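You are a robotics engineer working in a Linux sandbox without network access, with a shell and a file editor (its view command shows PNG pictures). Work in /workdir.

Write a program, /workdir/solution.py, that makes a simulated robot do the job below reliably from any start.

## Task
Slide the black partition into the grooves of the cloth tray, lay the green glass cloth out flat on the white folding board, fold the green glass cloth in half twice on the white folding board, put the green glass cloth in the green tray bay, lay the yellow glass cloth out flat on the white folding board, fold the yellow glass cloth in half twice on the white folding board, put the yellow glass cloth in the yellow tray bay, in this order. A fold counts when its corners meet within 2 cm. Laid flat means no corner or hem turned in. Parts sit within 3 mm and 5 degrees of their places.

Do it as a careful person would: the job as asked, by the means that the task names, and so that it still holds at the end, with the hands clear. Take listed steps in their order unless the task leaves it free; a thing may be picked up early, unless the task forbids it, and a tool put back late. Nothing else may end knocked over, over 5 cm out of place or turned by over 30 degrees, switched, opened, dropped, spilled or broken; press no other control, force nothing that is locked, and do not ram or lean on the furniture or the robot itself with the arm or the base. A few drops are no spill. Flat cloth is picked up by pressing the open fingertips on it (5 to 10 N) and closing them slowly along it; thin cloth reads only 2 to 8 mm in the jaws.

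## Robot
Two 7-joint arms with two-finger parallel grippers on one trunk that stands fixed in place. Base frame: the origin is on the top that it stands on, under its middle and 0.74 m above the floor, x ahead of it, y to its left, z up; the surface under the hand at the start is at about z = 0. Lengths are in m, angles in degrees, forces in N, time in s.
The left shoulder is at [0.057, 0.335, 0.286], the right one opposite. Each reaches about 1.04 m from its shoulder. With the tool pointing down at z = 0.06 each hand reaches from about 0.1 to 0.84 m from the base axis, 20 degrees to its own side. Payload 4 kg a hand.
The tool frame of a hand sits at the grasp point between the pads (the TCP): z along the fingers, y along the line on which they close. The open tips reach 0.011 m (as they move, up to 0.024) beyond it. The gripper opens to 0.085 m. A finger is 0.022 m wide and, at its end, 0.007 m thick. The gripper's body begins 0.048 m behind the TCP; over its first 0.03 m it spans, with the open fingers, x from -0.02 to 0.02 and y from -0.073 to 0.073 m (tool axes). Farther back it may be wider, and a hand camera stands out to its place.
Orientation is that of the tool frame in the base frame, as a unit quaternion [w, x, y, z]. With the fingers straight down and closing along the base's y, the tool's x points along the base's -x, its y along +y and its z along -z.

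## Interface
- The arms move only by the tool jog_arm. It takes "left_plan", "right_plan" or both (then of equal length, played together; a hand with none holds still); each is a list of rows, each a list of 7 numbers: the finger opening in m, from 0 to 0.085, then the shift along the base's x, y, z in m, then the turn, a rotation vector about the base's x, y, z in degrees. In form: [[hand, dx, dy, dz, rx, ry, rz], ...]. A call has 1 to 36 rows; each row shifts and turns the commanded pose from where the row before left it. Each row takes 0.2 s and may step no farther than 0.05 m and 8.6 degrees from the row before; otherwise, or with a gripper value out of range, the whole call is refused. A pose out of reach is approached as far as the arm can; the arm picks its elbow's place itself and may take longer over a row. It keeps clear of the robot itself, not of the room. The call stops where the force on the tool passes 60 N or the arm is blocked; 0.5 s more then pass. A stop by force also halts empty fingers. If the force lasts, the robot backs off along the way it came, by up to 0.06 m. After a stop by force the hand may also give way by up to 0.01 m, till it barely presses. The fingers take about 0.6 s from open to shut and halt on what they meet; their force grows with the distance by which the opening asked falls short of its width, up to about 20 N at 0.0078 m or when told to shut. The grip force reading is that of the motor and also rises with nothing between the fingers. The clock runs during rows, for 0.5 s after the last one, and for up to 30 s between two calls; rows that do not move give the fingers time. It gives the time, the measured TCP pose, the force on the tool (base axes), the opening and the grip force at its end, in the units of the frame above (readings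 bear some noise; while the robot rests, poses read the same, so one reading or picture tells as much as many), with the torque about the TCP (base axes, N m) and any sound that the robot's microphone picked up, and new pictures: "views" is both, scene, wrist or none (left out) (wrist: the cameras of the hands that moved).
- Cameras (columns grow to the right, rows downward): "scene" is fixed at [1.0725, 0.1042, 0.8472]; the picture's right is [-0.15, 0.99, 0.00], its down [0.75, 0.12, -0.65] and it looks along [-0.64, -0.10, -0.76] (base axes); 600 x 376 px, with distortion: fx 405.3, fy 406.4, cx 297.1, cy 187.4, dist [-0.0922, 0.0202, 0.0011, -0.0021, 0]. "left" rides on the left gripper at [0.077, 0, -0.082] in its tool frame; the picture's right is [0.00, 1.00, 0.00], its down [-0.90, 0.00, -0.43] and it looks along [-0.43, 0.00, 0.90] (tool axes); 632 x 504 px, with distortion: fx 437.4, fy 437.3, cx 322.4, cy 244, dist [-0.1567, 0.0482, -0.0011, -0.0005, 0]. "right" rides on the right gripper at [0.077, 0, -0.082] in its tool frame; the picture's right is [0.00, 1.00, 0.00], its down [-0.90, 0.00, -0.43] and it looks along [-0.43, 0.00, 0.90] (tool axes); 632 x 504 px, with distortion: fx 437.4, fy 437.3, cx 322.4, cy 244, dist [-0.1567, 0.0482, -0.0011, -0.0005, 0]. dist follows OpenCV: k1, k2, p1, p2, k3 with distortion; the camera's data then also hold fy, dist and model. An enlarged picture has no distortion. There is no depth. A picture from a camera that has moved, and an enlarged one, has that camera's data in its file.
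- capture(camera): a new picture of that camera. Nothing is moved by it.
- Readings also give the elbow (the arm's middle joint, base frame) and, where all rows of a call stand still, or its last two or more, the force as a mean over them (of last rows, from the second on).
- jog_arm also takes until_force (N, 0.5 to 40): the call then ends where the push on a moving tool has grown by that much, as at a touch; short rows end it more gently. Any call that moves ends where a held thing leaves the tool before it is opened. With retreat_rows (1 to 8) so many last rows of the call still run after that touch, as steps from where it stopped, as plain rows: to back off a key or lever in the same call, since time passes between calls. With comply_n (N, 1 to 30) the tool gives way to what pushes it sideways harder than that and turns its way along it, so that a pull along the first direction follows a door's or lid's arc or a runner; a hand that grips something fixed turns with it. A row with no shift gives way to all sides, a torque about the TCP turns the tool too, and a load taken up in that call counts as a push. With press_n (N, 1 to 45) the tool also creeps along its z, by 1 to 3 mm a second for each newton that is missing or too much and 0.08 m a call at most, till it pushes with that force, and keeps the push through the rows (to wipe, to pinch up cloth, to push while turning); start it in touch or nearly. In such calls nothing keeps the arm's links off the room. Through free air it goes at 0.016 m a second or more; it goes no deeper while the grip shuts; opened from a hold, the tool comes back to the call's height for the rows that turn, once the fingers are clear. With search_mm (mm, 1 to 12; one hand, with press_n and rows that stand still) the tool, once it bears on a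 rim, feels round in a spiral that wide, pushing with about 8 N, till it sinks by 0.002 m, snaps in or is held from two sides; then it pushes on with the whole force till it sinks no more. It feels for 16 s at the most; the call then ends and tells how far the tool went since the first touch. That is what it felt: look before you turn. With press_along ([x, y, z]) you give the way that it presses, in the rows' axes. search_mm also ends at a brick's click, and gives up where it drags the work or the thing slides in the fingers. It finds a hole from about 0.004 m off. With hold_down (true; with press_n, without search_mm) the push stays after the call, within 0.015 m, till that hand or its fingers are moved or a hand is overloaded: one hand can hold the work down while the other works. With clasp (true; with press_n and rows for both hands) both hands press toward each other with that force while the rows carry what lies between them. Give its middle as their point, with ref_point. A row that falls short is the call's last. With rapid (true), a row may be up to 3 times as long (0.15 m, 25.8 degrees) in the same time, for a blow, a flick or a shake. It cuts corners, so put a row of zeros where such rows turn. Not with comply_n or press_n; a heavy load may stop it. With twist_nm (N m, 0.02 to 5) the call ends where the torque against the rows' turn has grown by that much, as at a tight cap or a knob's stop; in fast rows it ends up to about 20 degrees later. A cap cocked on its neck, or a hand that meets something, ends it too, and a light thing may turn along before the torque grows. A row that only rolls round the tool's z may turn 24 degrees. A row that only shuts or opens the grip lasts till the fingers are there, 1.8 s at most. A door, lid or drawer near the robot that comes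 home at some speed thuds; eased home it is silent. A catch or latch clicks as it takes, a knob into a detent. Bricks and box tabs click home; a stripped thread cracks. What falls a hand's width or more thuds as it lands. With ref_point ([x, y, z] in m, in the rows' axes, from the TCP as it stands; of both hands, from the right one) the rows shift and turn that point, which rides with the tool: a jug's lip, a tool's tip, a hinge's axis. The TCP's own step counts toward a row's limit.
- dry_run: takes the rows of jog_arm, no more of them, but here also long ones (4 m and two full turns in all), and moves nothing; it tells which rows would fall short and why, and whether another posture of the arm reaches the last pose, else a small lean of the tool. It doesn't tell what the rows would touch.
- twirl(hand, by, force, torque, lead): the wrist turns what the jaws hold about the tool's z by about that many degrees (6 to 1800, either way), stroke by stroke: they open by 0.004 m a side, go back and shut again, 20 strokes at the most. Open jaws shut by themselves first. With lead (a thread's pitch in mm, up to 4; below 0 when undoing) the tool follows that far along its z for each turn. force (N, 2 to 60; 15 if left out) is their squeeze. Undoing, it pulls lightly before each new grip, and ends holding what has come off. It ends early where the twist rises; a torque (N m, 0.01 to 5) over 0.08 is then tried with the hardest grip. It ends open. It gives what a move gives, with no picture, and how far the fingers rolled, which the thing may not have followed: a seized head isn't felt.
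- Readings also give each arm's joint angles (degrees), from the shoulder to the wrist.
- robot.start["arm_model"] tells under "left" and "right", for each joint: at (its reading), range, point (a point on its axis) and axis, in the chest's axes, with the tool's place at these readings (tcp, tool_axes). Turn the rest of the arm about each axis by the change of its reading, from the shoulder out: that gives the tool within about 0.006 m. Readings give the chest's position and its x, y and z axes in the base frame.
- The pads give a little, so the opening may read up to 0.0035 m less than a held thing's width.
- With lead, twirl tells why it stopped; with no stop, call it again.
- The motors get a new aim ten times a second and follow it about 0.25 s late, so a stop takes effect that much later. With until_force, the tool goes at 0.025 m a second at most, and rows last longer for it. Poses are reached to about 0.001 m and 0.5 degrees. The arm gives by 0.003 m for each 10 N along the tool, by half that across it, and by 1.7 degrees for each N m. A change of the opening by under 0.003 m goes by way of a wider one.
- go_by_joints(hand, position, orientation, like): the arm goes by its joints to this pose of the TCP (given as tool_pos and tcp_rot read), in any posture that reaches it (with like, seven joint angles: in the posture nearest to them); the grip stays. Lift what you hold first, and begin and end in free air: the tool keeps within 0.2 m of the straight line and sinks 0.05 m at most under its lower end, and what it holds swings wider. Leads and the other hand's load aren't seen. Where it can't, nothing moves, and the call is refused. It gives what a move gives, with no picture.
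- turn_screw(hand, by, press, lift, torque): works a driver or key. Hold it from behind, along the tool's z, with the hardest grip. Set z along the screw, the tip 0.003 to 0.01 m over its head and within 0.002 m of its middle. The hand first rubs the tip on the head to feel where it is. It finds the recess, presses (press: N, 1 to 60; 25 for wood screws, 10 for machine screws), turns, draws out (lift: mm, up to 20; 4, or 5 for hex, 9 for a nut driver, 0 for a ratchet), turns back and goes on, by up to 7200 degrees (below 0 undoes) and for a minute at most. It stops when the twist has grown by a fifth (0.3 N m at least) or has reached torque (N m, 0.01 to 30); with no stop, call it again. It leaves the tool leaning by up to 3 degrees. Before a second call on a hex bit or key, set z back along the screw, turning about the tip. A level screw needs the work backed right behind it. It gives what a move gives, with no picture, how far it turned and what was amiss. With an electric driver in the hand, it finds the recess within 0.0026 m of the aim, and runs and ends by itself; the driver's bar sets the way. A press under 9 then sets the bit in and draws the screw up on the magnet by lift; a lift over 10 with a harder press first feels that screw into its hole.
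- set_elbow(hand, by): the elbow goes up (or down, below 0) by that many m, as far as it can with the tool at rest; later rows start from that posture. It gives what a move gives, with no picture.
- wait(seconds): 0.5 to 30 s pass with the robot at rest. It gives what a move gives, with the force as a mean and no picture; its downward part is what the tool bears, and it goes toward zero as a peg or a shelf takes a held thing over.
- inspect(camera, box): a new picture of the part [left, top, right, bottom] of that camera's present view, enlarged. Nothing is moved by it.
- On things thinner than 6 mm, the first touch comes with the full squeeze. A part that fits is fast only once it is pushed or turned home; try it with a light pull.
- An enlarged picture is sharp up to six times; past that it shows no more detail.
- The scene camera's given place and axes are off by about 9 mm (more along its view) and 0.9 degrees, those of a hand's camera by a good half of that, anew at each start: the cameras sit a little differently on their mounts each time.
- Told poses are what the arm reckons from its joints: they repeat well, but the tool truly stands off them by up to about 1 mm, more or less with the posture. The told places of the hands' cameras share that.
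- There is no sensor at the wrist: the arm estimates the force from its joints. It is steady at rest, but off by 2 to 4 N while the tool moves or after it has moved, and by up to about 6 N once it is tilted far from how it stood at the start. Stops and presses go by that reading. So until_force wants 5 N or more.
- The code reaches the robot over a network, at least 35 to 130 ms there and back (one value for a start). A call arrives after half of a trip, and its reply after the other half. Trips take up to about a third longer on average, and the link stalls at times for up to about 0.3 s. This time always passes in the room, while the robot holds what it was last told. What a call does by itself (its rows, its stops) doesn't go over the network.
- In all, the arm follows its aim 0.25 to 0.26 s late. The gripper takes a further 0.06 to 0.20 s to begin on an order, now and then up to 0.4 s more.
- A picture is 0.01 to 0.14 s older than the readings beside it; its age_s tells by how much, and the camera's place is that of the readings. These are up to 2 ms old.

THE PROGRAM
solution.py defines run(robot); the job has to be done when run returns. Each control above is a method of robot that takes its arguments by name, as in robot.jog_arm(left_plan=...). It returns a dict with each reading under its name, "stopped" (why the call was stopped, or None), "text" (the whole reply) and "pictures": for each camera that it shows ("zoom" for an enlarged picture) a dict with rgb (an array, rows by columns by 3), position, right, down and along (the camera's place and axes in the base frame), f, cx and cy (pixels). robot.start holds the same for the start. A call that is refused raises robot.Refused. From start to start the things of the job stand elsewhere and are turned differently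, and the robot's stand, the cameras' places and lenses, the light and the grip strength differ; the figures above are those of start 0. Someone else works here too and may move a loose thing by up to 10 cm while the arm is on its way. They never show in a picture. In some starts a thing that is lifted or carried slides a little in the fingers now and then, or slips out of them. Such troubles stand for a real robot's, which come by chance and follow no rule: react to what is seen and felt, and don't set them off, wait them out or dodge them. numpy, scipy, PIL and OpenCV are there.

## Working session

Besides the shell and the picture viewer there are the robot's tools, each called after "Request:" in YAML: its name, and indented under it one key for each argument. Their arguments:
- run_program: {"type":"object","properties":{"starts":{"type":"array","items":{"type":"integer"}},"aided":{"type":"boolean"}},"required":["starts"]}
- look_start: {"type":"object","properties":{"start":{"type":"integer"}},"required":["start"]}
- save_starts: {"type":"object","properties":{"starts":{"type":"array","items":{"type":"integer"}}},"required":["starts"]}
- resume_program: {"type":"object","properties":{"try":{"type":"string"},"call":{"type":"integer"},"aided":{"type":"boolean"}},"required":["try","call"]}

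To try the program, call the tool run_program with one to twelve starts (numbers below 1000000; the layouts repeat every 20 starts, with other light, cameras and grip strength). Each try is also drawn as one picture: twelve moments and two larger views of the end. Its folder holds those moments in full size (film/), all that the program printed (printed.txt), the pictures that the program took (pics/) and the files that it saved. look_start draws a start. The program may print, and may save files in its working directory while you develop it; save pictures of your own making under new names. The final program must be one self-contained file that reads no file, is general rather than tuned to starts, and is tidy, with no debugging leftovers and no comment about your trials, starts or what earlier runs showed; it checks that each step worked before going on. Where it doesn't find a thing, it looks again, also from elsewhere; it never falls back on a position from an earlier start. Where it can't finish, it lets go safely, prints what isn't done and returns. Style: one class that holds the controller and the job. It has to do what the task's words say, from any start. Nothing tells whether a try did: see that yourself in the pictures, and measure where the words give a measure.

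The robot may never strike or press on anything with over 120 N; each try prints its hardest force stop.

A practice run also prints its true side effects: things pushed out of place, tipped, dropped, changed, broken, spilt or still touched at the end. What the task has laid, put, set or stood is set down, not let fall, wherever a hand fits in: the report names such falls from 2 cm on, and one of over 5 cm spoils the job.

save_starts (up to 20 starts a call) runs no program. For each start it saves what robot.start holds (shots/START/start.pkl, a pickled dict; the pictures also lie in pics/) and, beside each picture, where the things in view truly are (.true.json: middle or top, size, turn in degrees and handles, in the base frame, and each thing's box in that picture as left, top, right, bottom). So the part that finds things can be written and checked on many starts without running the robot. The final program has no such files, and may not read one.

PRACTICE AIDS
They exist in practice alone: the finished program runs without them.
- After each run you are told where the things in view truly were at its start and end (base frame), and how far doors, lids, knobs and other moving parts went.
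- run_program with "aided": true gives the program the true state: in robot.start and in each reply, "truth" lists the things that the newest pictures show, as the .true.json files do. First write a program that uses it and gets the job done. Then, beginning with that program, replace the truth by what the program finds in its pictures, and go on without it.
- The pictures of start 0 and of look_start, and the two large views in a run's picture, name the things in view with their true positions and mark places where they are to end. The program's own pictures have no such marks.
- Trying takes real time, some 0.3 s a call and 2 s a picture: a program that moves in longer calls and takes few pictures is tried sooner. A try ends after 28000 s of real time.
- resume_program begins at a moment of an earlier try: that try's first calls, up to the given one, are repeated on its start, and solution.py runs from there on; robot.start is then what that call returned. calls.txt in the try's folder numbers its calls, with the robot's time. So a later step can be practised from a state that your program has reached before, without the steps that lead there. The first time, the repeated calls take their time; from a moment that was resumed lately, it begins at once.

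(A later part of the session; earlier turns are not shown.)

```bash
cd /workdir/dev; cat p7_fold.py; cat r12* 2>/dev/null || ls run_*
```

```text
    # ---------------------------------------------------------------- folding

    def points(self, seen):
        """The very tips of a four-sided outline, in the order that square() has."""
        tips, found = self.square(seen)[0], []
        for k, tip in enumerate(tips):
            out = self.unit(self.unit(tip - tips[k - 1]) + self.unit(tip - tips[(k + 1) % 4]))
            found.append(seen.ring[np.argmax(seen.ring @ out - (np.linalg.norm(seen.ring - tip, axis=1) > 0.03))] + 0.0028 * out)
        return np.array(found)

    def has_shape(self, seen, shares, slack):
        """Whether the outline fills a rectangle with these shares of the cloth's side, as it does when the layers' corners meet."""
        sides = np.sort(cv2.minAreaRect(seen.ring.astype(np.float32))[1])
        return np.all(np.abs(sides - CLOTH * np.array(shares)) < slack) and seen.cover * CLOTH ** 2 > 0.8 * sides.prod()

    def pull_apart(self, seen, ends, by, opening=0.0):
        """Presses on the cloth just inside these two places of its outline, the left one first, and draws each out so far."""
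        way = self.unit(ends[0] - ends[1])
        spots = {h: SimpleNamespace(place=end - SIDE[h] * 0.035 * way, yaw=SIDE[h] * 90) for h, end in zip(HANDS, ends)}
        if self.land(spots, opening, seen):
            self.press({h: SIDE[h] * way * by for h in HANDS}, 2 + int(by / 0.005), 10)
            self.lift(HANDS, 0.04)

    def square_up(self, seen):
        """Stretches a flat cloth that lies askew along its shorter diagonal; tells whether it needed that."""
        tips = self.points(seen)
        short, long = sorted((tips[[1, 3]], tips[[2, 0]]), key=lambda ends: np.linalg.norm(ends[0] - ends[1]))
        short_by = np.linalg.norm(long[0] - long[1]) - np.linalg.norm(short[0] - short[1])
        if short_by > 0.007:
            self.pull_apart(seen, short, min(0.0045 + short_by / 2, 0.018))
        return short_by > 0.007

    def shift(self, seen, start, way, place, turn):
        """Presses on the folded cloth to either side of a spot, along this way, and slides that to a place of the board, turning it so far."""
        spot = self.spot("left", start, way, then=turn)
        if self.land({"left": spot}, 0.08, seen):
            self.press({"left": self.at(self.board, *place) - start}, 14, 5, turn=turn)
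            self.lift(["left"], 0.05)

    def lift_ridge(self, seen, line, yaws, inset, **pinching):
        """Pinches the cloth at both ends of a line (x, y, heading) and lifts it until its halves slope down to either side."""
        local = self.within(line, seen.ring)
        crossing = local[np.argsort(np.abs(local[:, 1]))[:48], 0]
        ends = {h: np.median(crossing[SIDE[h] * (crossing - crossing.mean()) >= 0]) - SIDE[h] * inset for h in HANDS}
        spots = {h: SimpleNamespace(place=self.at(line, ends[h], 0), yaw=line[2] + yaw, stay=np.zeros(2)) for h, yaw in zip(HANDS, yaws)}
        return self.pinch(spots, seen, **pinching) and self.lift(HANDS, 0.03, rest=1)

    def lay_doubled(self, y, tilt):
        """Lifts the ridge until both halves hang together, and lays them down with the spine toward the robot."""
        middle, apart = np.mean([self.tips(h)[:2] for h in HANDS], 0), (self.tips("left") - self.tips("right"))[:2]
        turn = self.wrap(self.board[2] + 90 - self.heading(apart))
        stations = [self.together(HANDS, middle + gone * (self.at(self.board, 0.13, y) - middle), 0.165, gone * turn, wider=gone * 0.003)
                    for gone in np.linspace(0, 1, 2 + int(abs(turn) / 14))]
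        if not (self.carry(stations, step=0.03) and self.draw_over_edge(HANDS, CLOTH / 2, (0.0, y), 0.014, tilt)):
            return False
        self.slip_off(HANDS)
        return True

    def slip_off(self, hands):
        """Opens the fingers and draws them off the spine along their length, so that they don't roll it."""
        self.set_grip(hands, 0.022)
        self.load.update({h: None for h in hands})
        self.move({h: [self.in_reach(h, self.backed(self.where(h), 0.06))] for h in hands}, step=0.02)

    def fold_once(self, seen):
        """Pinches a ridge across the middle of the flat cloth and, if its corners are then going to meet, doubles it."""
        tips = self.points(seen)
        left, right = tips[[1, 2]].mean(0), tips[[0, 3]].mean(0)
        line = np.array([*(left + right) / 2, self.heading(left - right)])
        return (self.lift_ridge(seen, line, (0, -180), 0.011, gathered=0.006, force=9)
                and all(self.will_meet(h, seen.colour, SIDE[h] * self.way(line[2]), 0.013) for h in HANDS)
                and self.lay_doubled(0.0, 30))

    def beside(self, hand, place, z, yaw=180.0):
        """The pose in which a hand reaches this place of the board from its own side, its fingers slanting."""
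        lean = 50 * self.way(self.board[2] - SIDE[hand] * 90)
        return self.by_tips(hand, self.at(self.board, *place, z), self.board[2] + SIDE[hand] * yaw, lean, self.way(self.board[2]))

    def clamp(self, hems, least):
        """Takes cloth that stands out over the table's edge from the side, with one finger under all its layers.

        hems gives for each hand the board's y at which the cloth ends on its side; the jaws have to read at least so much."""
        def poses(opening, depth, z):
            self.grip.update({h: opening for h in hems})
            return {h: self.beside(h, (self.edge + CLAMP[0], y - SIDE[h] * depth), z) for h, y in hems.items()}

        above, level, within = poses(0.075, -0.02, 0.05), poses(0.075, -0.02, -0.016), poses(0.075, CLAMP[1] + 0.008, -0.016)
        if self.travel(above, height=0.12) and self.move({h: [level[h], within[h]] for h in hems}, step=0.012, until_force=12):
            for stage in ((0.035, CLAMP[1] + 0.004, -0.006), (0.0, CLAMP[1], 0.0)):
                self.move({h: [pose] for h, pose in poses(*stage).items()}, step=0.005, rest=1)
            if all(self.now[h + "_opening"] > least for h in hems):
                self.load.update({h: SimpleNamespace(cloth=True, opening=0.03, stay=0.0) for h in hems})
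                return True
            self.set_grip(hems, 0.05)
        self.move({h: [level[h], above[h]] for h in hems}, step=0.02)
        return False

    def fold_twice(self, seen):
        """Turns the doubled cloth until one end stands out over the table's edge, takes that end and lays it on the other."""
        tips = self.points(seen)
        length = np.linalg.norm(tips[[0, 2]] - tips[[1, 3]], axis=1).mean() - 0.002
        start, along = tips.mean(0), tips[0] + tips[3] - tips[1] - tips[2]
        for _ in range(3):
            self.shift(seen, start, along, (self.edge + OVERHANG - length / 2, -0.075), self.wrap(self.board[2] - self.heading(along)))
            seen = self.find_cloth(seen.colour, (0.11, -0.075))
            if not self.has_shape(seen, (0.53, 0.95), 0.035):
                return False
            tips = self.points(seen)
            near, along = self.within(self.board, tips[2:]), tips[0] + tips[1] - tips[2] - tips[3]
            if np.linalg.norm(along) / 2 < 0.2:
                start, along = tips.mean(0), tips[0] + tips[3] - tips[1] - tips[2]
                continue
            start, ring = tips[2:].mean(0) + length / 2 * self.unit(along), self.within(self.board, seen.ring)
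            hems = ring[np.abs(ring[:, 0] - self.edge) < 0.006, 1]
            if (np.abs(near[:, 0] + length - self.edge - OVERHANG).max() < 0.012 and len(hems)
                    and self.clamp({"left": hems.max(), "right": hems.min()}, 0.0016)):
                return self.lay_over(near, length)
        return False

    def lay_over(self, near, length):
        """Carries the clamped end of the doubled cloth, which is so long, over to its near corners (left, right) and lets go."""
        arcs = {}
        for h, (x, y) in zip(HANDS, near):
            start = self.within(self.board, self.tips(h))
            end = np.array([2 * x + length - start[0], y - SIDE[h] * CLAMP[1]])
            arcs[h] = [self.beside(h, start + gone * (end - start), z, yaw) for gone, z, yaw in
                       ((0.03, 0.025, 170), (0.2, 0.06, 140), (0.45, 0.115, 95), (0.68, 0.112, 65), (0.85, 0.082, 40), (0.96, 0.048, 25), (1, 0.026, 15))]
        if not self.carry([dict(zip(HANDS, poses)) for poses in zip(*arcs.values())], step=0.015, rest=1):
            return False
        self.slip_off(HANDS)
        return True

    def fold_up(self, colour):
        """One go at laying the cloth out and folding it twice; gives the folded cloth as seen, or None."""
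        seen = self.lay_flat(colour)
        if self.square_up(seen):
            seen = self.find_cloth(colour)
        if not (self.has_shape(seen, (1, 1), 0.04) and self.fold_once(seen)):
            return None
        seen = self.find_cloth(colour, (0.05, 0))
        if not self.has_shape(seen, (0.53, 0.95), (0.022, 0.04)):
            return None
        if not self.fold_twice(seen):
            return None
        seen = self.find_cloth(colour, (0.06, -0.075))
        return seen if self.has_shape(seen, (0.5, 0.5), 0.04) else None

    # ---------------------------------------------------------------- storing

    def bay(self, colour):
        """The frame of this colour's bay; its y points away from the board."""
        return np.array([*self.at(self.tray, BAY_OFFSET if colour == "green" else -BAY_OFFSET, 0), self.wrap(self.tray[2], 180)])

    def hang_out(self, seen, first):
        """Slides the folded cloth until its four corners, which are this one of square(), stand out over the table's edge at the far left."""
        tips = np.roll(self.points(seen), 1 - first, 0)
        ahead = self.heading(tips[0] + tips[1] - tips[2] - tips[3])
        self.shift(seen, self.at((*tips[1], ahead), -0.095, -0.07), self.way(ahead + 90), (self.edge + OVERHANG - 0.095, -0.07),
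                   self.wrap(self.board[2] - ahead))

    def by_corner(self, frame, x, y, z, aside, back):
        """A pose for the hand that holds the corners: over this place of a frame, the fingers leaning aside and back from the diagonal."""
        lean = aside * self.way(frame[2] - 45) + back * self.way(frame[2] - 135)
        return {"left": self.by_tips("left", self.at(frame, x, y, z), frame[2] + 140, lean)}

    def lay_in_bay(self, colour):
        """Lifts the cloth by its corners and lays it into its bay along the diagonal; tells whether it stayed in the fingers."""
        x, y = self.within(self.board, self.tips("left"))
        if not self.carry([{"left": self.where("left") + [-0.008, -0.008, 0.05, 0, 0, 0]},
                           self.by_corner(self.board, x - 0.05, y - 0.05, 0.14, 35, 30),
                           self.by_corner(self.board, x - 0.09, y - 0.03, 0.24, 35, 20)], step=0.025):
            return False
        self.follow_tray()
        bay = self.bay(colour)
        path = ((0.2, 0.25, 35, 20), (0.125, 0.19, 35, 25), (0.07, 0.13, 30, 30), (0.025, 0.07, 25, 30), (0.0, 0.024, 20, 30))
        if not self.carry([self.by_corner(bay, 0.052 - before / 2 ** 0.5, 0.04 - before / 2 ** 0.5, *rest) for before, *rest in path], step=0.025):
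            return False
        self.slip_off(["left"])
        return True

    def off_walls(self, colour):
        """The way in which the cloth has to be drawn to come off the walls of its bay; nothing if it lies on none."""
        bay = self.bay(colour)
        pic, way = self.view("left", bay, 0.38, 180, 10), np.zeros(2)
        for heading, reach in ((bay[2] + 90, TRAY[1] / 2), (bay[2] - 90, TRAY[1] / 2),
                               (self.heading(bay[:2] - self.tray[:2]), TRAY[0] / 2 - BAY_OFFSET)):
            wall = (*bay[:2], heading)
            top = self.at(wall, reach - np.linspace(0.001, 0.003, 5)[:, None], np.linspace(-0.08, 0.08, 80)[:, None, None])
            way -= self.way(heading) * (self.coloured(self.sample(pic, top, TRAY[2]), colour).mean() > 0.1)
        return way

    def draw_in(self, colour, way):
        """Presses on a cloth that lies partly in its bay and draws it this way."""
        bay, self.grip["left"] = self.bay(colour), 0.06
        down = self.by_tips("left", np.append(bay[:2] - 0.025 * way, TRAY_FLOOR + 0.01), bay[2] + 180)
        if self.travel({"left": down + [0, 0, 0.07, 0, 0, 0]}):
            self.move({"left": [down]}, step=0.005, until_force=6)
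            self.press({"left": 0.02 * way}, 4)
            self.lift(["left"], 0.08)

    def store(self, seen):
        """Puts the folded cloth into its bay; tells whether it is seen to lie there."""
        colour = seen.colour
        self.follow_tray()
        first = 2
        for _ in range(5):
            self.hang_out(seen, first)
            before, seen = seen, self.find_cloth(colour, (0.17, -0.07))
            if not self.has_shape(seen, (0.5, 0.5), 0.045):
                return False
            if self.within(self.board, seen.centre - before.centre + self.board[:2])[0] > 0.07:
                first = 1
            x, y = self.within(self.board, self.points(seen)[1])
            if first == 1 and abs(x + 0.004 - self.edge - OVERHANG) < 0.012 and self.clamp({"left": y}, 0.0025):
                break
        else:
            return False
        if not self.lay_in_bay(colour):
            return False
        for _ in range(4):
            way = self.off_walls(colour)
            if not way.any():
                return True
            self.draw_in(colour, way)
        return False

class V(Dev):
    colour = 'yellow'
    def will_meet(s, *a): super().will_meet(*a); return True
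    def low(s, h, x, y, z, tilt, opening):
        s.grip[h] = opening; inward = s.way(s.board[2] - SIDE[h] * 90)
        mid = s.at(s.board, x, y, z) + opening / 2 * np.append(np.cos(np.radians(tilt)) * inward, np.sin(np.radians(tilt)))
        return s.by_tips(h, mid, s.board[2] + SIDE[h] * 180, tilt * inward, s.way(s.board[2]))
    def trial(s, h, hem, tilt=55, x0=0.023, x1=0.023, x2=0.023, depth=0.022, z=-0.052, keep=False):
        E, y = s.edge, hem - SIDE[h] * depth; out = hem + SIDE[h] * 0.012
        s.say('TRIAL', h, tilt, x0, x1, x2)
        above, level = s.low(h, E + x0 + 0.004, out, 0.02, tilt, OPEN), s.low(h, E + x0, out, z, tilt, OPEN)
        s.travel({h: above}, height=0.12)
        ok = s.move({h: [level, s.low(h, E + x0, y, z, tilt, OPEN)]}, step=0.015); s.say('in', ok, s.force(h)); s.probe('store', [h])
        s.move({h: [s.low(h, E + x1, y, -0.022, tilt, OPEN), s.low(h, E + x2, y, -0.008, tilt, OPEN)]}, step=0.008); s.probe('store', [h])
        leg = s.low(h, E + x2, y, -0.008, tilt, 0.0)[:3] - s.where(h)[:3]
        s.jog({h: [[o, *leg / 6, 0, 0, 0] for o in np.linspace(OPEN, 0, 7)[1:]] + [[0] * 7] * 2}); s.probe('store', [h])
        s.say('GOT %.1f' % (1000 * s.now[h + '_opening']))
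        if keep: s.load[h] = SimpleNamespace(cloth=True, opening=0.03, stay=0.0); return
        s.drop([h])
    def drop(s, hands):
        s.set_grip(hands, 0.03)
        for h in hands: s.load[h] = None
        s.move({h: [s.where(h) + [0.004, SIDE[h] * 0.04, -0.003, 0, 0, 0], s.where(h) + [0.004, SIDE[h] * 0.05, 0.07, 0, 0, 0]] for h in hands}, step=0.02)
    def hems(s, seen):
        ring = s.within(s.board, seen.ring); hems = ring[np.abs(ring[:, 0] - s.edge + 0.004) < 0.005, 1]; return hems.max(), hems.min()
def body(s):
    seen = s.find_cloth('yellow')
    ok = s.fold_once(seen); s.say('fold1 ->', ok); s.put_down()
    seen = s.find_cloth('yellow', (0.05, 0)); s.probe('strip')
    tips = s.points(seen); length = np.linalg.norm(tips[[0, 2]] - tips[[1, 3]], axis=1).mean() - 0.002; s.say('length', length)
    along = tips[0] + tips[3] - tips[1] - tips[2]
    s.shift(seen, tips.mean(0), along, (s.edge + 0.03 - length / 2, -0.075), s.wrap(s.board[2] - s.heading(along)))
    seen = s.find_cloth('yellow', (0.11, -0.075)); s.probe('store'); a, b = s.hems(seen)
    s.trial('left', a, keep=True); s.trial('right', b, keep=True); s.drop(HANDS)
    c = s.at(s.board, s.edge + 0.03 - length / 2, -0.075); seen = s.find_cloth('yellow', (0.11, -0.075))
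    s.shift(seen, c, s.way(s.board[2]), (s.edge + 0.04 - length / 2, -0.075), 0)
    seen = s.find_cloth('yellow', (0.11, -0.075)); s.probe('store'); a, b = s.hems(seen)
    s.trial('left', a, x1=0.031, x2=0.027, z=-0.056, keep=True); s.trial('right', b, x1=0.031, x2=0.027, z=-0.056, keep=True)
    if all(s.holds(h) for h in HANDS):
        s.stepwise = True; s.lay_over(s.within(s.board, s.points(seen)[2:]), length); seen = s.find_cloth('yellow', (0.06, -0.075)); s.gaps('fold2', seen)
    else: s.drop(HANDS)
def run(robot):
    s = resumed(robot, V); s.cap = 420; guarded(s, body)
```

View /workdir/pics/m.png

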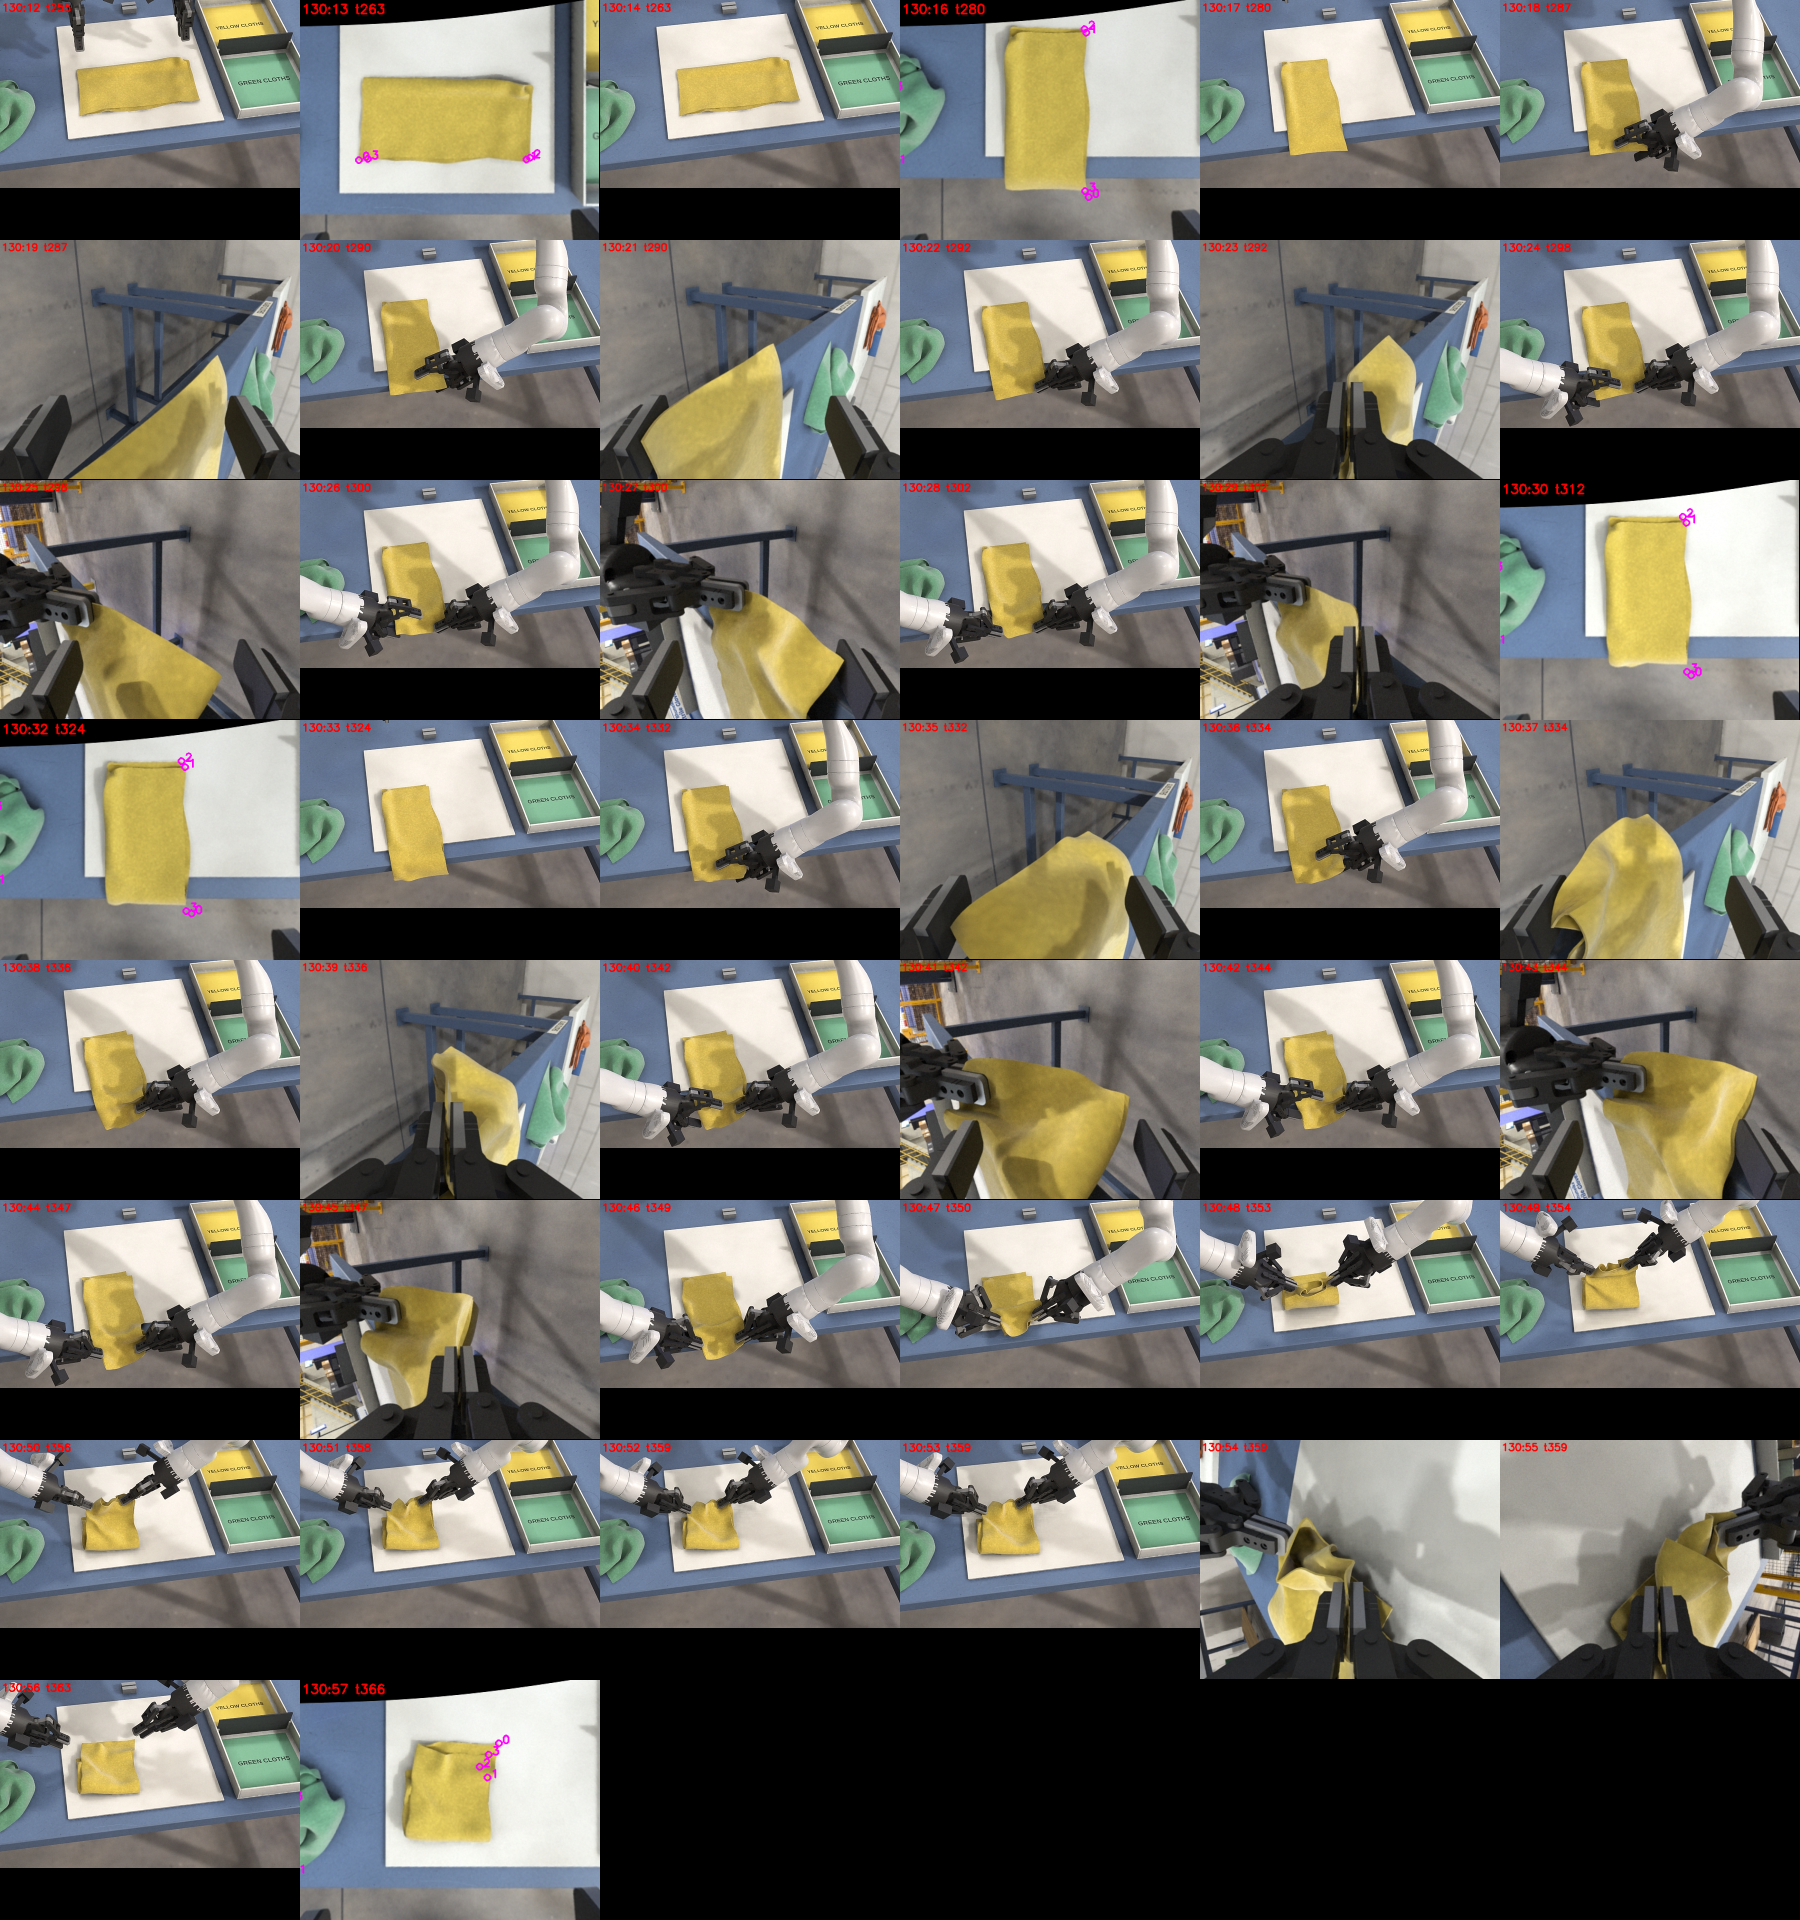

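```bash
cd /workdir/dev; cat p0_head.py p1_motion.py p5_clothmove.py
```

```text
"""Fits the partition into the cloth tray, then lays out, folds and stores two glass cloths."""
import contextlib
import itertools
from types import SimpleNamespace

import cv2
import numpy as np
from scipy.ndimage import gaussian_filter1d, minimum_filter1d
from scipy.optimize import least_squares
from scipy.spatial.transform import Rotation

HANDS = ("left", "right")
SIDE = {"left": 1, "right": -1}
OTHER = {"left": "right", "right": "left"}
UP = np.array([0.0, 0.0, 1.0])
FINGERS_DOWN = Rotation.from_quat([0, 1, 0, 0])

OPEN = 0.085                                  # widest opening of the jaws
CAMERA = np.array([0.077, 0.0, -0.082])       # a hand's camera in its tool frame
WRIST = 0.3095                                # from the wrist's centre to the TCP
REACH = (0.3, 0.705)                          # nearest and farthest that the wrist is sent from its shoulder
YAW_RANGE = (-5.0, 275.0)                     # turns that suit the left wrist; mirrored for the right
REST_JOINTS = np.array([-45, 15, -45, 112, 12, 60, 80])
GIVE = 0.0003                                 # m for each N along the tool

BOARD = (0.346, 0.356, 0.005)                 # size along its x and y, height of its top
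TRAY = (0.38, 0.2, 0.036)
TRAY_FLOOR, TRAY_WALL = 0.004, 0.004
BAY_OFFSET = 0.094                            # from the grooves to the middle of a bay
LABEL = (0.16, 0.17)                          # the coloured floor of a bay
PARTITION = (0.003, 0.19, 0.06)
STAND = (0.03, 0.04)
CLOTH = 0.274                                 # side of a cloth
BITE = 0.052                                  # opening from which cloth is pinched up
OVERHANG = 0.048                              # how far a folded cloth stands out over the table's edge to be taken
CLAMP = (0.027, 0.022)                        # where it is taken: beyond that edge, and in from its side
PATIENCE = 2000                               # s of the robot's clock after which no cloth is laid out anew
TABLE = (0.05, 0.85, -0.6, 0.75)              # where things are looked for: x from, to, y from, to


class ClothJob:
    """The two-arm controller, its picture processing and the job."""

    def __init__(self, robot):
        self.robot = robot
        self.now = robot.start
        self.grip = {h: float(np.clip(self.now[h + "_opening"], 0, OPEN)) for h in HANDS}
        self.pressed = {h: 0.0 for h in HANDS}
        self.load = {h: None for h in HANDS}
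        self.mount = {camera: np.zeros(6) for camera in (*HANDS, "scene")}
        self.shoulder = {h: np.add(self.now["chest position"], robot.start["arm_model"][h]["point"][1]) for h in HANDS}
        self.board = self.tray = self.stand = self.edge = None
        self.overseen, self.misses = False, 0

    # ---------------------------------------------------------------- geometry

    @staticmethod
    def unit(v):
        return np.asarray(v, float) / max(np.linalg.norm(v), 1e-9)

    @staticmethod
    def way(degrees):
        """Level unit vector with this heading."""
        return np.array([np.cos(np.radians(degrees)), np.sin(np.radians(degrees))])

    @staticmethod
    def heading(v):
        return float(np.degrees(np.arctan2(v[1], v[0])))

    @staticmethod
    def wrap(degrees, period=360.0):
        return (degrees + period / 2) % period - period / 2

    @classmethod
    def at(cls, frame, x, y, z=None):
        """Base position of a point given in a level frame (x, y, heading)."""
        xy = np.array(frame[:2]) + x * cls.way(frame[2]) + y * cls.way(frame[2] + 90)
        return xy if z is None else np.append(xy, z)

    @classmethod
    def rectangle(cls, frame, size, z=None):
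        """The corners, counterclockwise, of a level rectangle round a frame."""
        return np.array([cls.at(frame, sx * size[0] / 2, sy * size[1] / 2, z) for sx, sy in ((1, -1), (1, 1), (-1, 1), (-1, -1))])

    @classmethod
    def within(cls, frame, points):
        """Level base positions expressed in a frame (x, y, heading)."""
        d = np.asarray(points)[..., :2] - frame[:2]
        return np.stack([d @ cls.way(frame[2]), d @ cls.way(frame[2] + 90)], -1)

    @staticmethod
    def pose(position, yaw, lean=(0.0, 0.0)):
        """A tool pose: position, turn about the vertical, and the degrees by which the fingers lean to x and y."""
        return np.array([*position, yaw, *lean], float)

    @staticmethod
    def attitude(pose):
        lean = Rotation.from_rotvec([pose[5], -pose[4], 0], degrees=True)
        return lean * Rotation.from_euler("z", pose[3], degrees=True) * FINGERS_DOWN

    @classmethod
    def as_pose(cls, position, attitude, rough_yaw):
        along = attitude.apply(UP)
        lean = cls.unit(along[:2]) * np.degrees(np.arctan2(np.hypot(*along[:2]), -along[2]))
        upright = Rotation.from_rotvec([lean[1], -lean[0], 0], degrees=True).inv() * attitude
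        return cls.pose(position, rough_yaw + cls.wrap(cls.heading(upright.apply([-1, 0, 0])) - rough_yaw), lean)

    @staticmethod
    def tip_length(opening):
        """How far the fingertips reach beyond the TCP."""
        return 0.0248 - 1.9 * opening ** 2

    # ---------------------------------------------------------------- moving

    def where(self, hand):
        """The measured pose, its yaw unwound by the readings of the wrist's two rolling joints."""
        (w, x, y, z), joints = self.now[hand + "_tcp_rot"], self.now[hand + "_joint angles"]
        rough = SIDE[hand] * (160 - joints[4] - joints[6])
        return self.as_pose(self.now[hand + "_tool_pos"], Rotation.from_quat([x, y, z, w]), rough)

    def force(self, hand):
        return np.array(self.now[hand + "_ft_force"], float)

    def holds(self, hand):
        return self.grip[hand] == 0 and self.now[hand + "_opening"] > 0.0014

    def is_at(self, hand, pose):
        now = self.where(hand)
        return np.linalg.norm(now[:3] - pose[:3]) < 0.008 and (self.attitude(now) * self.attitude(pose).inv()).magnitude() < 0.08

    def yaws(self, hand, yaw, period=180.0):
        """The yaws that this wrist can take and that equal this one but for whole periods."""
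        options = self.wrap(yaw, period) + period * np.arange(-3, 4)
        return [y for y in options if YAW_RANGE[0] <= SIDE[hand] * y <= YAW_RANGE[1]]

    def stretch(self, hand, pose):
        """Distance from the shoulder to the wrist at this pose."""
        return np.linalg.norm(pose[:3] - WRIST * self.attitude(pose).apply(UP) - self.shoulder[hand])

    def in_reach(self, hand, pose, way=None):
        """This pose, leaned (in line with the shoulder, or along a given line) as far as the reach demands."""
        outward = self.unit(pose[:2] - self.shoulder[hand][:2])
        way = outward if way is None else way * np.sign(way @ outward + 1e-9)
        pose = pose.copy()
        while self.stretch(hand, pose) > REACH[1] and np.hypot(*pose[4:]) < 56:
            pose[4:] += way
        while self.stretch(hand, pose) < REACH[0] and pose[4:] @ way > -30:
            pose[4:] -= way
        return pose

    def tips(self, hand):
        """Where the fingertips are."""
        pose = self.where(hand)
        return pose[:3] + self.tip_length(self.grip[hand]) * self.attitude(pose).apply(UP)

    def by_tips(self, hand, tips, yaw, lean=(0.0, 0.0), way=None):
        """The pose, in reach, that brings the lowest edge of the fingertips to this place."""
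        length = self.tip_length(self.grip[hand])
        pose = self.in_reach(hand, self.pose(tips + length * UP, yaw, lean), way)
        across, _, along = self.attitude(pose).as_matrix().T
        pose[:3] = tips - length * along + 0.01 * abs(across[2]) * UP
        return pose

    def jog(self, plans, **options):
        """Plays rows of any number; tells whether all of them ran."""
        for first in range(0, len(next(iter(plans.values()))), 36):
            rows = {h + "_plan": np.array(plan[first:first + 36], float).tolist() for h, plan in plans.items()}
            self.now = self.robot.jog_arm(**rows, **options)
            if self.now["stopped"]:
                return False
        return True

    def move(self, routes, step=0.045, turn=8.0, rest=0, **options):
        """Takes one or both hands through their lists of poses, in step with each other; tells whether they got there."""
        last = {h: self.where(h) for h in routes}
        for h in routes:
            last[h][:3] += GIVE * self.pressed[h] * self.attitude(last[h]).apply(UP)
            self.pressed[h] = 0.0
        plans = {h: [] for h in routes}
        for goals in zip(*routes.values()):
            legs = {h: goal - last[h] for h, goal in zip(routes, goals)}
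            count = max(max(np.linalg.norm(d[:3]) / step, (abs(d[3]) + np.hypot(*d[4:])) / turn) for d in legs.values())
            count = max(1, int(np.ceil(count)))
            for h, leg in legs.items():
                for _ in range(count):
                    goal = last[h] + leg / count
                    roll = (self.attitude(goal) * self.attitude(last[h]).inv()).as_rotvec(degrees=True)
                    plans[h].append([self.grip[h], *leg[:3] / count, *roll])
                    last[h] = goal
        for h in routes:
            plans[h] += [[self.grip[h]] + [0] * 6] * rest
        return self.jog(plans, **options) and all(self.is_at(h, route[-1]) for h, route in routes.items())

    def travel(self, goals, height=0.16, rest=1):
        """Brings empty hands to these poses, clear of all that is on the table; an idle hand goes aside meanwhile."""
        idle = [h for h in HANDS if h not in goals and not self.load[h]]
        aside = {h: self.rest_pose(h) for h in idle if not self.is_at(h, self.rest_pose(h))}
        arrived = self.cross_over({**aside, **goals}, height, rest)
        strayed = [h for h, goal in goals.items() if not (arrived or self.is_at(h, goal))]
        for h in idle + strayed:
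            self.straighten(h)
        return not strayed or self.cross_over(goals, height, rest)

    def cross_over(self, goals, height, rest):
        """Takes the hands up to this height, across, and down to their goals."""
        routes = {}
        for h, goal in goals.items():
            rise, over = self.where(h), goal.copy()
            rise[2], over[2] = max(rise[2], height), max(over[2], height)
            routes[h] = [self.in_reach(h, rise), self.in_reach(h, over), goal]
        for k in (2, 0):
            if all(np.allclose(r[k], r[1] if k else self.where(h), atol=1e-3) for h, r in routes.items()):
                routes = {h: r[:k] + r[k + 1:] for h, r in routes.items()}
        return (not routes or self.move(routes, step=0.07, turn=15.0, rest=rest, rapid=True)
                or self.move({h: [goal] for h, goal in goals.items()}, rest=rest))

    def park(self):
        self.travel({}, rest=0)

    def rest_pose(self, hand):
        return self.pose((0.36, SIDE[hand] * 0.42, 0.26), SIDE[hand] * 90)

    def straighten(self, hand):
        """Puts an empty arm right, at rest, if its elbow has sunk or swung inward, or if its joints have wound up."""
        pose, elbow = self.rest_pose(hand), self.now[hand + "_elbow"]
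        if SIDE[hand] * elbow[1] < 0.27 or elbow[2] < 0.65:
            self.now = self.robot.set_elbow(hand=hand, by=0.2)
        if self.is_at(hand, pose) and np.all(np.abs(self.now[hand + "_joint angles"] - REST_JOINTS) < (75, 60, 75, 60, 75, 55, 90)):
            return
        x, y, z, w = self.attitude(pose).as_quat()
        with contextlib.suppress(self.robot.Refused):
            self.now = self.robot.go_by_joints(hand=hand, position=pose[:3].tolist(), orientation=[w, x, y, z], like=REST_JOINTS.tolist())

    def set_grip(self, hands, opening, rows=2):
        for h in hands:
            self.grip[h] = opening
        self.jog({h: [[opening] + [0] * 6] * rows for h in hands})

    def lift(self, hands, by, step=0.025, **options):
        return self.move({h: [self.where(h) + [0, 0, by, 0, 0, 0]] for h in hands}, step=step, **options)

    def let_go(self, hands, opening):
        self.set_grip(hands, opening)
        self.load.update({h: None for h in hands})
        self.lift(hands, 0.07)

    # ---------------------------------------------------------------- handling a cloth

    def spot(self, hand, place, way, stay=True, then=0.0):
        """A place at which a hand closes along this way, with a yaw that leaves room for a turn by so much.

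        With stay, the finger to which the way points stays where it lands and the other comes to it."""
        options = self.wrap(self.heading(way) - 90, 180) + 180 * np.arange(-2, 3)
        yaw = min(options, key=lambda option: max(abs(SIDE[hand] * y - 145) for y in (option, option + then)))
        return SimpleNamespace(place=place, yaw=yaw, stay=self.unit(way) * stay)

    def lean_at(self, hand, spot):
        """How far the hand has to lean to reach this spot with both fingertips."""
        return np.hypot(*self.by_tips(hand, np.append(spot.place, 0.005), spot.yaw, way=self.way(spot.yaw))[4:])

    def has_room(self, hand, spot, opening=BITE):
        """Whether the hand reaches this spot and its fingers, so far open, come down clear of the tray and the stand."""
        span = spot.place + np.linspace(-1, 1, 7)[:, None] * (opening / 2 + 0.015) * self.way(spot.yaw + 90)
        gaps = [(np.abs(self.within(frame, span)) - np.array(size[:2]) / 2).max(1).min()
                for frame, size in ((self.tray, TRAY), (self.stand, STAND)) if frame is not None]
        return self.lean_at(hand, spot) < 28 and min(gaps) > 0.016 and spot.place[0] > 0.17 and SIDE[hand] * spot.place[1] > -0.22

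    def splay(self, places):
        """For hands at these places, the leans that keep their wrists and cameras apart; of two close ones the left stays upright."""
        middle = np.mean(list(places.values()), 0)
        half = max(np.linalg.norm(middle - place) for place in places.values())
        return {h: self.unit(middle - place) * np.clip(320 * (0.1 - half), 0, 18) * (1 - SIDE[h] * (half < 0.06)) for h, place in places.items()}

    def touching(self, spots):
        """The poses in which the fingertips nearly touch at these spots."""
        leans = self.splay({h: spot.place for h, spot in spots.items()})
        if len(spots) == 2 and spots["left"].place[1] - spots["right"].place[1] < 0.1:
            near = min(spots, key=lambda h: spots[h].place[0])
            way = self.way(spots[near].yaw)
            leans[near] = max(np.linalg.norm(leans[near]), 12) * way * np.sign(way @ (spots[near].place - self.shoulder[near][:2]))
        return {h: self.by_tips(h, np.append(spot.place, self.surface(spot.place) + 0.004), spot.yaw, leans[h], self.way(spot.yaw))
                for h, spot in spots.items()}

    def land(self, spots, opening, seen):
        """Brings the fingertips down to their spots, unless the cloth turns out not to lie as it was seen."""
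        self.grip.update({h: opening for h in spots})
        down = self.touching(spots)
        return (self.travel({h: pose + [0, 0, 0.055, 0, 0, 0] for h, pose in down.items()}, height=0.1, rest=2)
                and all(self.agreement(h, spot.place, seen) > 0.5 for h, spot in spots.items())
                and (self.move({h: [pose] for h, pose in down.items()}, step=0.025) or not self.now["stopped"]))

    def press(self, drifts, rows, force=6.0, opening=None, turn=0.0):
        """Presses the fingertips down; then, over so many rows, each hand drifts and turns so far and the jaws go to this opening.

        Closing jaws start slowly, which gives flat cloth the time to buckle."""
        plans = {}
        for h, drift in drifts.items():
            change = 0.0 if opening is None else opening - self.grip[h]
            gone = np.linspace(0, 1, rows + 1) ** (1.35 if change < 0 else 1)
            plans[h] = [[self.grip[h]] + [0] * 6] * 4 + [[self.grip[h] + change * share, *np.multiply(drift, step), 0, 0, 0, turn * step]
                                                         for share, step in zip(gone[1:], np.diff(gone))]
            self.grip[h], self.pressed[h] = max(self.grip[h] + change, 0.0), force
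        self.jog(plans, press_n=force)

    def pinch(self, spots, seen, opening=BITE, gathered=0.016, rows=5, force=7.5, lead=0.0):
        """Pinches cloth up: gathers it to a ridge of this width while pressing, eases off, and shuts on the ridge.

        With lead, the right hand first gathers so much alone, which raises all layers under the left one."""
        if not (all(self.has_room(h, spot, opening) for h, spot in spots.items()) and self.land(spots, opening, seen)):
            return False
        if lead:
            self.press({"right": np.zeros(2)}, 4, force, opening - lead)
        self.press({h: spot.stay * (opening - gathered) / 2 for h, spot in spots.items()}, rows, force, gathered)
        self.lift(spots, 0.0016)
        self.set_grip(spots, 0.0, 1)
        for h, spot in spots.items():
            self.load[h] = SimpleNamespace(cloth=True, opening=opening, stay=spot.stay @ self.way(spot.yaw + 90))
        self.lift(spots, 0.02, step=0.01)
        caught = all(self.now[h + "_opening"] > 0.00155 for h in spots)
        self.misses = 0 if caught else self.misses + 1
        return caught

    def inward(self, hand):
        """The way from a pinching hand to the finger that stayed; nothing if both moved."""
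        return self.load[hand].stay * self.way(self.where(hand)[3] + 90)

    def put_down(self, hands=HANDS):
        """Sets pinched cloth down and opens the fingers while they press, which draws the ridge flat again.

        The fingers come down slanting inward, so that the loose tip is wiped outward and not under."""
        hands = [h for h in hands if self.load[h]]
        if not hands:
            return
        if max(self.tips(h)[2] for h in hands) > 0.07:
            if not any(self.holds(h) for h in hands):
                return self.let_go(hands, 0.03)
            self.carry([self.together(hands, self.at(self.board, -0.05, 0), 0.035)], step=0.025)
        inward = {h: self.inward(h) for h in hands}
        spots = {h: SimpleNamespace(place=self.tips(h)[:2] + 0.02 * inward[h], yaw=self.where(h)[3]) for h in hands}
        self.move({h: [pose] for h, pose in self.touching(spots).items()}, step=0.012)
        opening = max(self.load[h].opening for h in hands) + 0.004
        self.press({h: -inward[h] * (opening / 2 + 0.023) for h in hands}, 4, opening=opening)
        self.load.update({h: None for h in hands})
        self.lift(hands, 0.06)

    def together(self, hands, middle, z, turn=0.0, tilt=(0.0, 0.0), wider=0.0):
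        """Poses that take the hands as one: the middle of their fingertips to this place, turned about it and tilted."""
        centre = np.mean([self.tips(h)[:2] for h in hands], 0)
        arms = {h: self.tips(h)[:2] - centre for h in hands}
        places = {h: middle + self.way(self.heading(arm) + turn) * (np.linalg.norm(arm) + wider / 2) for h, arm in arms.items()}
        tilting, poses = Rotation.from_rotvec([tilt[1], -tilt[0], 0], degrees=True), {}
        for h, lean in self.splay(places).items():
            pose = self.pose((0, 0, 0), self.where(h)[3] + turn, lean)
            pose = self.as_pose(pose[:3], tilting * self.attitude(pose), pose[3])
            poses[h] = self.by_tips(h, np.append(places[h], z), pose[3], pose[4:])
        return poses

    def carry(self, stations, **options):
        """Takes the hands through these stations; tells whether nothing stopped them and they still hold the cloth."""
        self.move({h: [station[h] for station in stations] for h in stations[0]}, **options)
        return all(self.holds(h) for h in stations[0]) and ("until_force" in options or not self.now["stopped"])

    def hang(self, hands, place, z, turn=0.0):
        """Lifts the cloth off and brings it over this place."""
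        start = np.mean([self.tips(h)[:2] for h in hands], 0)
        return self.carry([self.together(hands, start + (place - start) * gone, z * high, turn * gone)
                           for gone, high in ((0.1, 0.5), (0.3, 0.9), (0.65, 1), (1, 1))], step=0.035, rest=1)

    def drape(self, hands, end, z, tilt=0.0):
        """Trails the hanging cloth down until the fingertips are at this place and height."""
        start = np.mean([self.tips(h) for h in hands], 0)
        back = self.unit(start[:2] - end)
        return self.carry([self.together(hands, start[:2] + (end - start[:2]) * gone, z + (start[2] - z) * high, 0, back * tilt * gone)
                           for gone, high in ((0.27, 0.8), (0.55, 0.54), (0.82, 0.23), (1, 0))], step=0.025)

    def draw_over_edge(self, hands, length, end, z, tilt=0.0):
        """Lets the end of the hanging cloth down past the table's far edge and draws the cloth back over it.

        The edge wipes the trailing corners straight. The fingertips end at this (x, y) of the board."""
        if self.edge is None:
            return self.drape(hands, self.at(self.board, *end), z, tilt)
        start = self.within(self.board, np.mean([self.tips(h) for h in hands], 0))
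        beyond = self.edge + 0.025 + 0.12 * length
        path = [(beyond, length + 0.03), (beyond, 0.6 * length), (self.edge - 0.25 * length, 0.4 * length),
                (self.edge - 0.7 * length, max(0.22 * length, z)), (end[0], z)]
        return self.carry([self.together(hands, self.at(self.board, x, np.interp(x, (end[0], beyond), (end[1], start[1]))), height,
                                         tilt=tilt * self.way(self.board[2])) for x, height in path], step=0.028)
```

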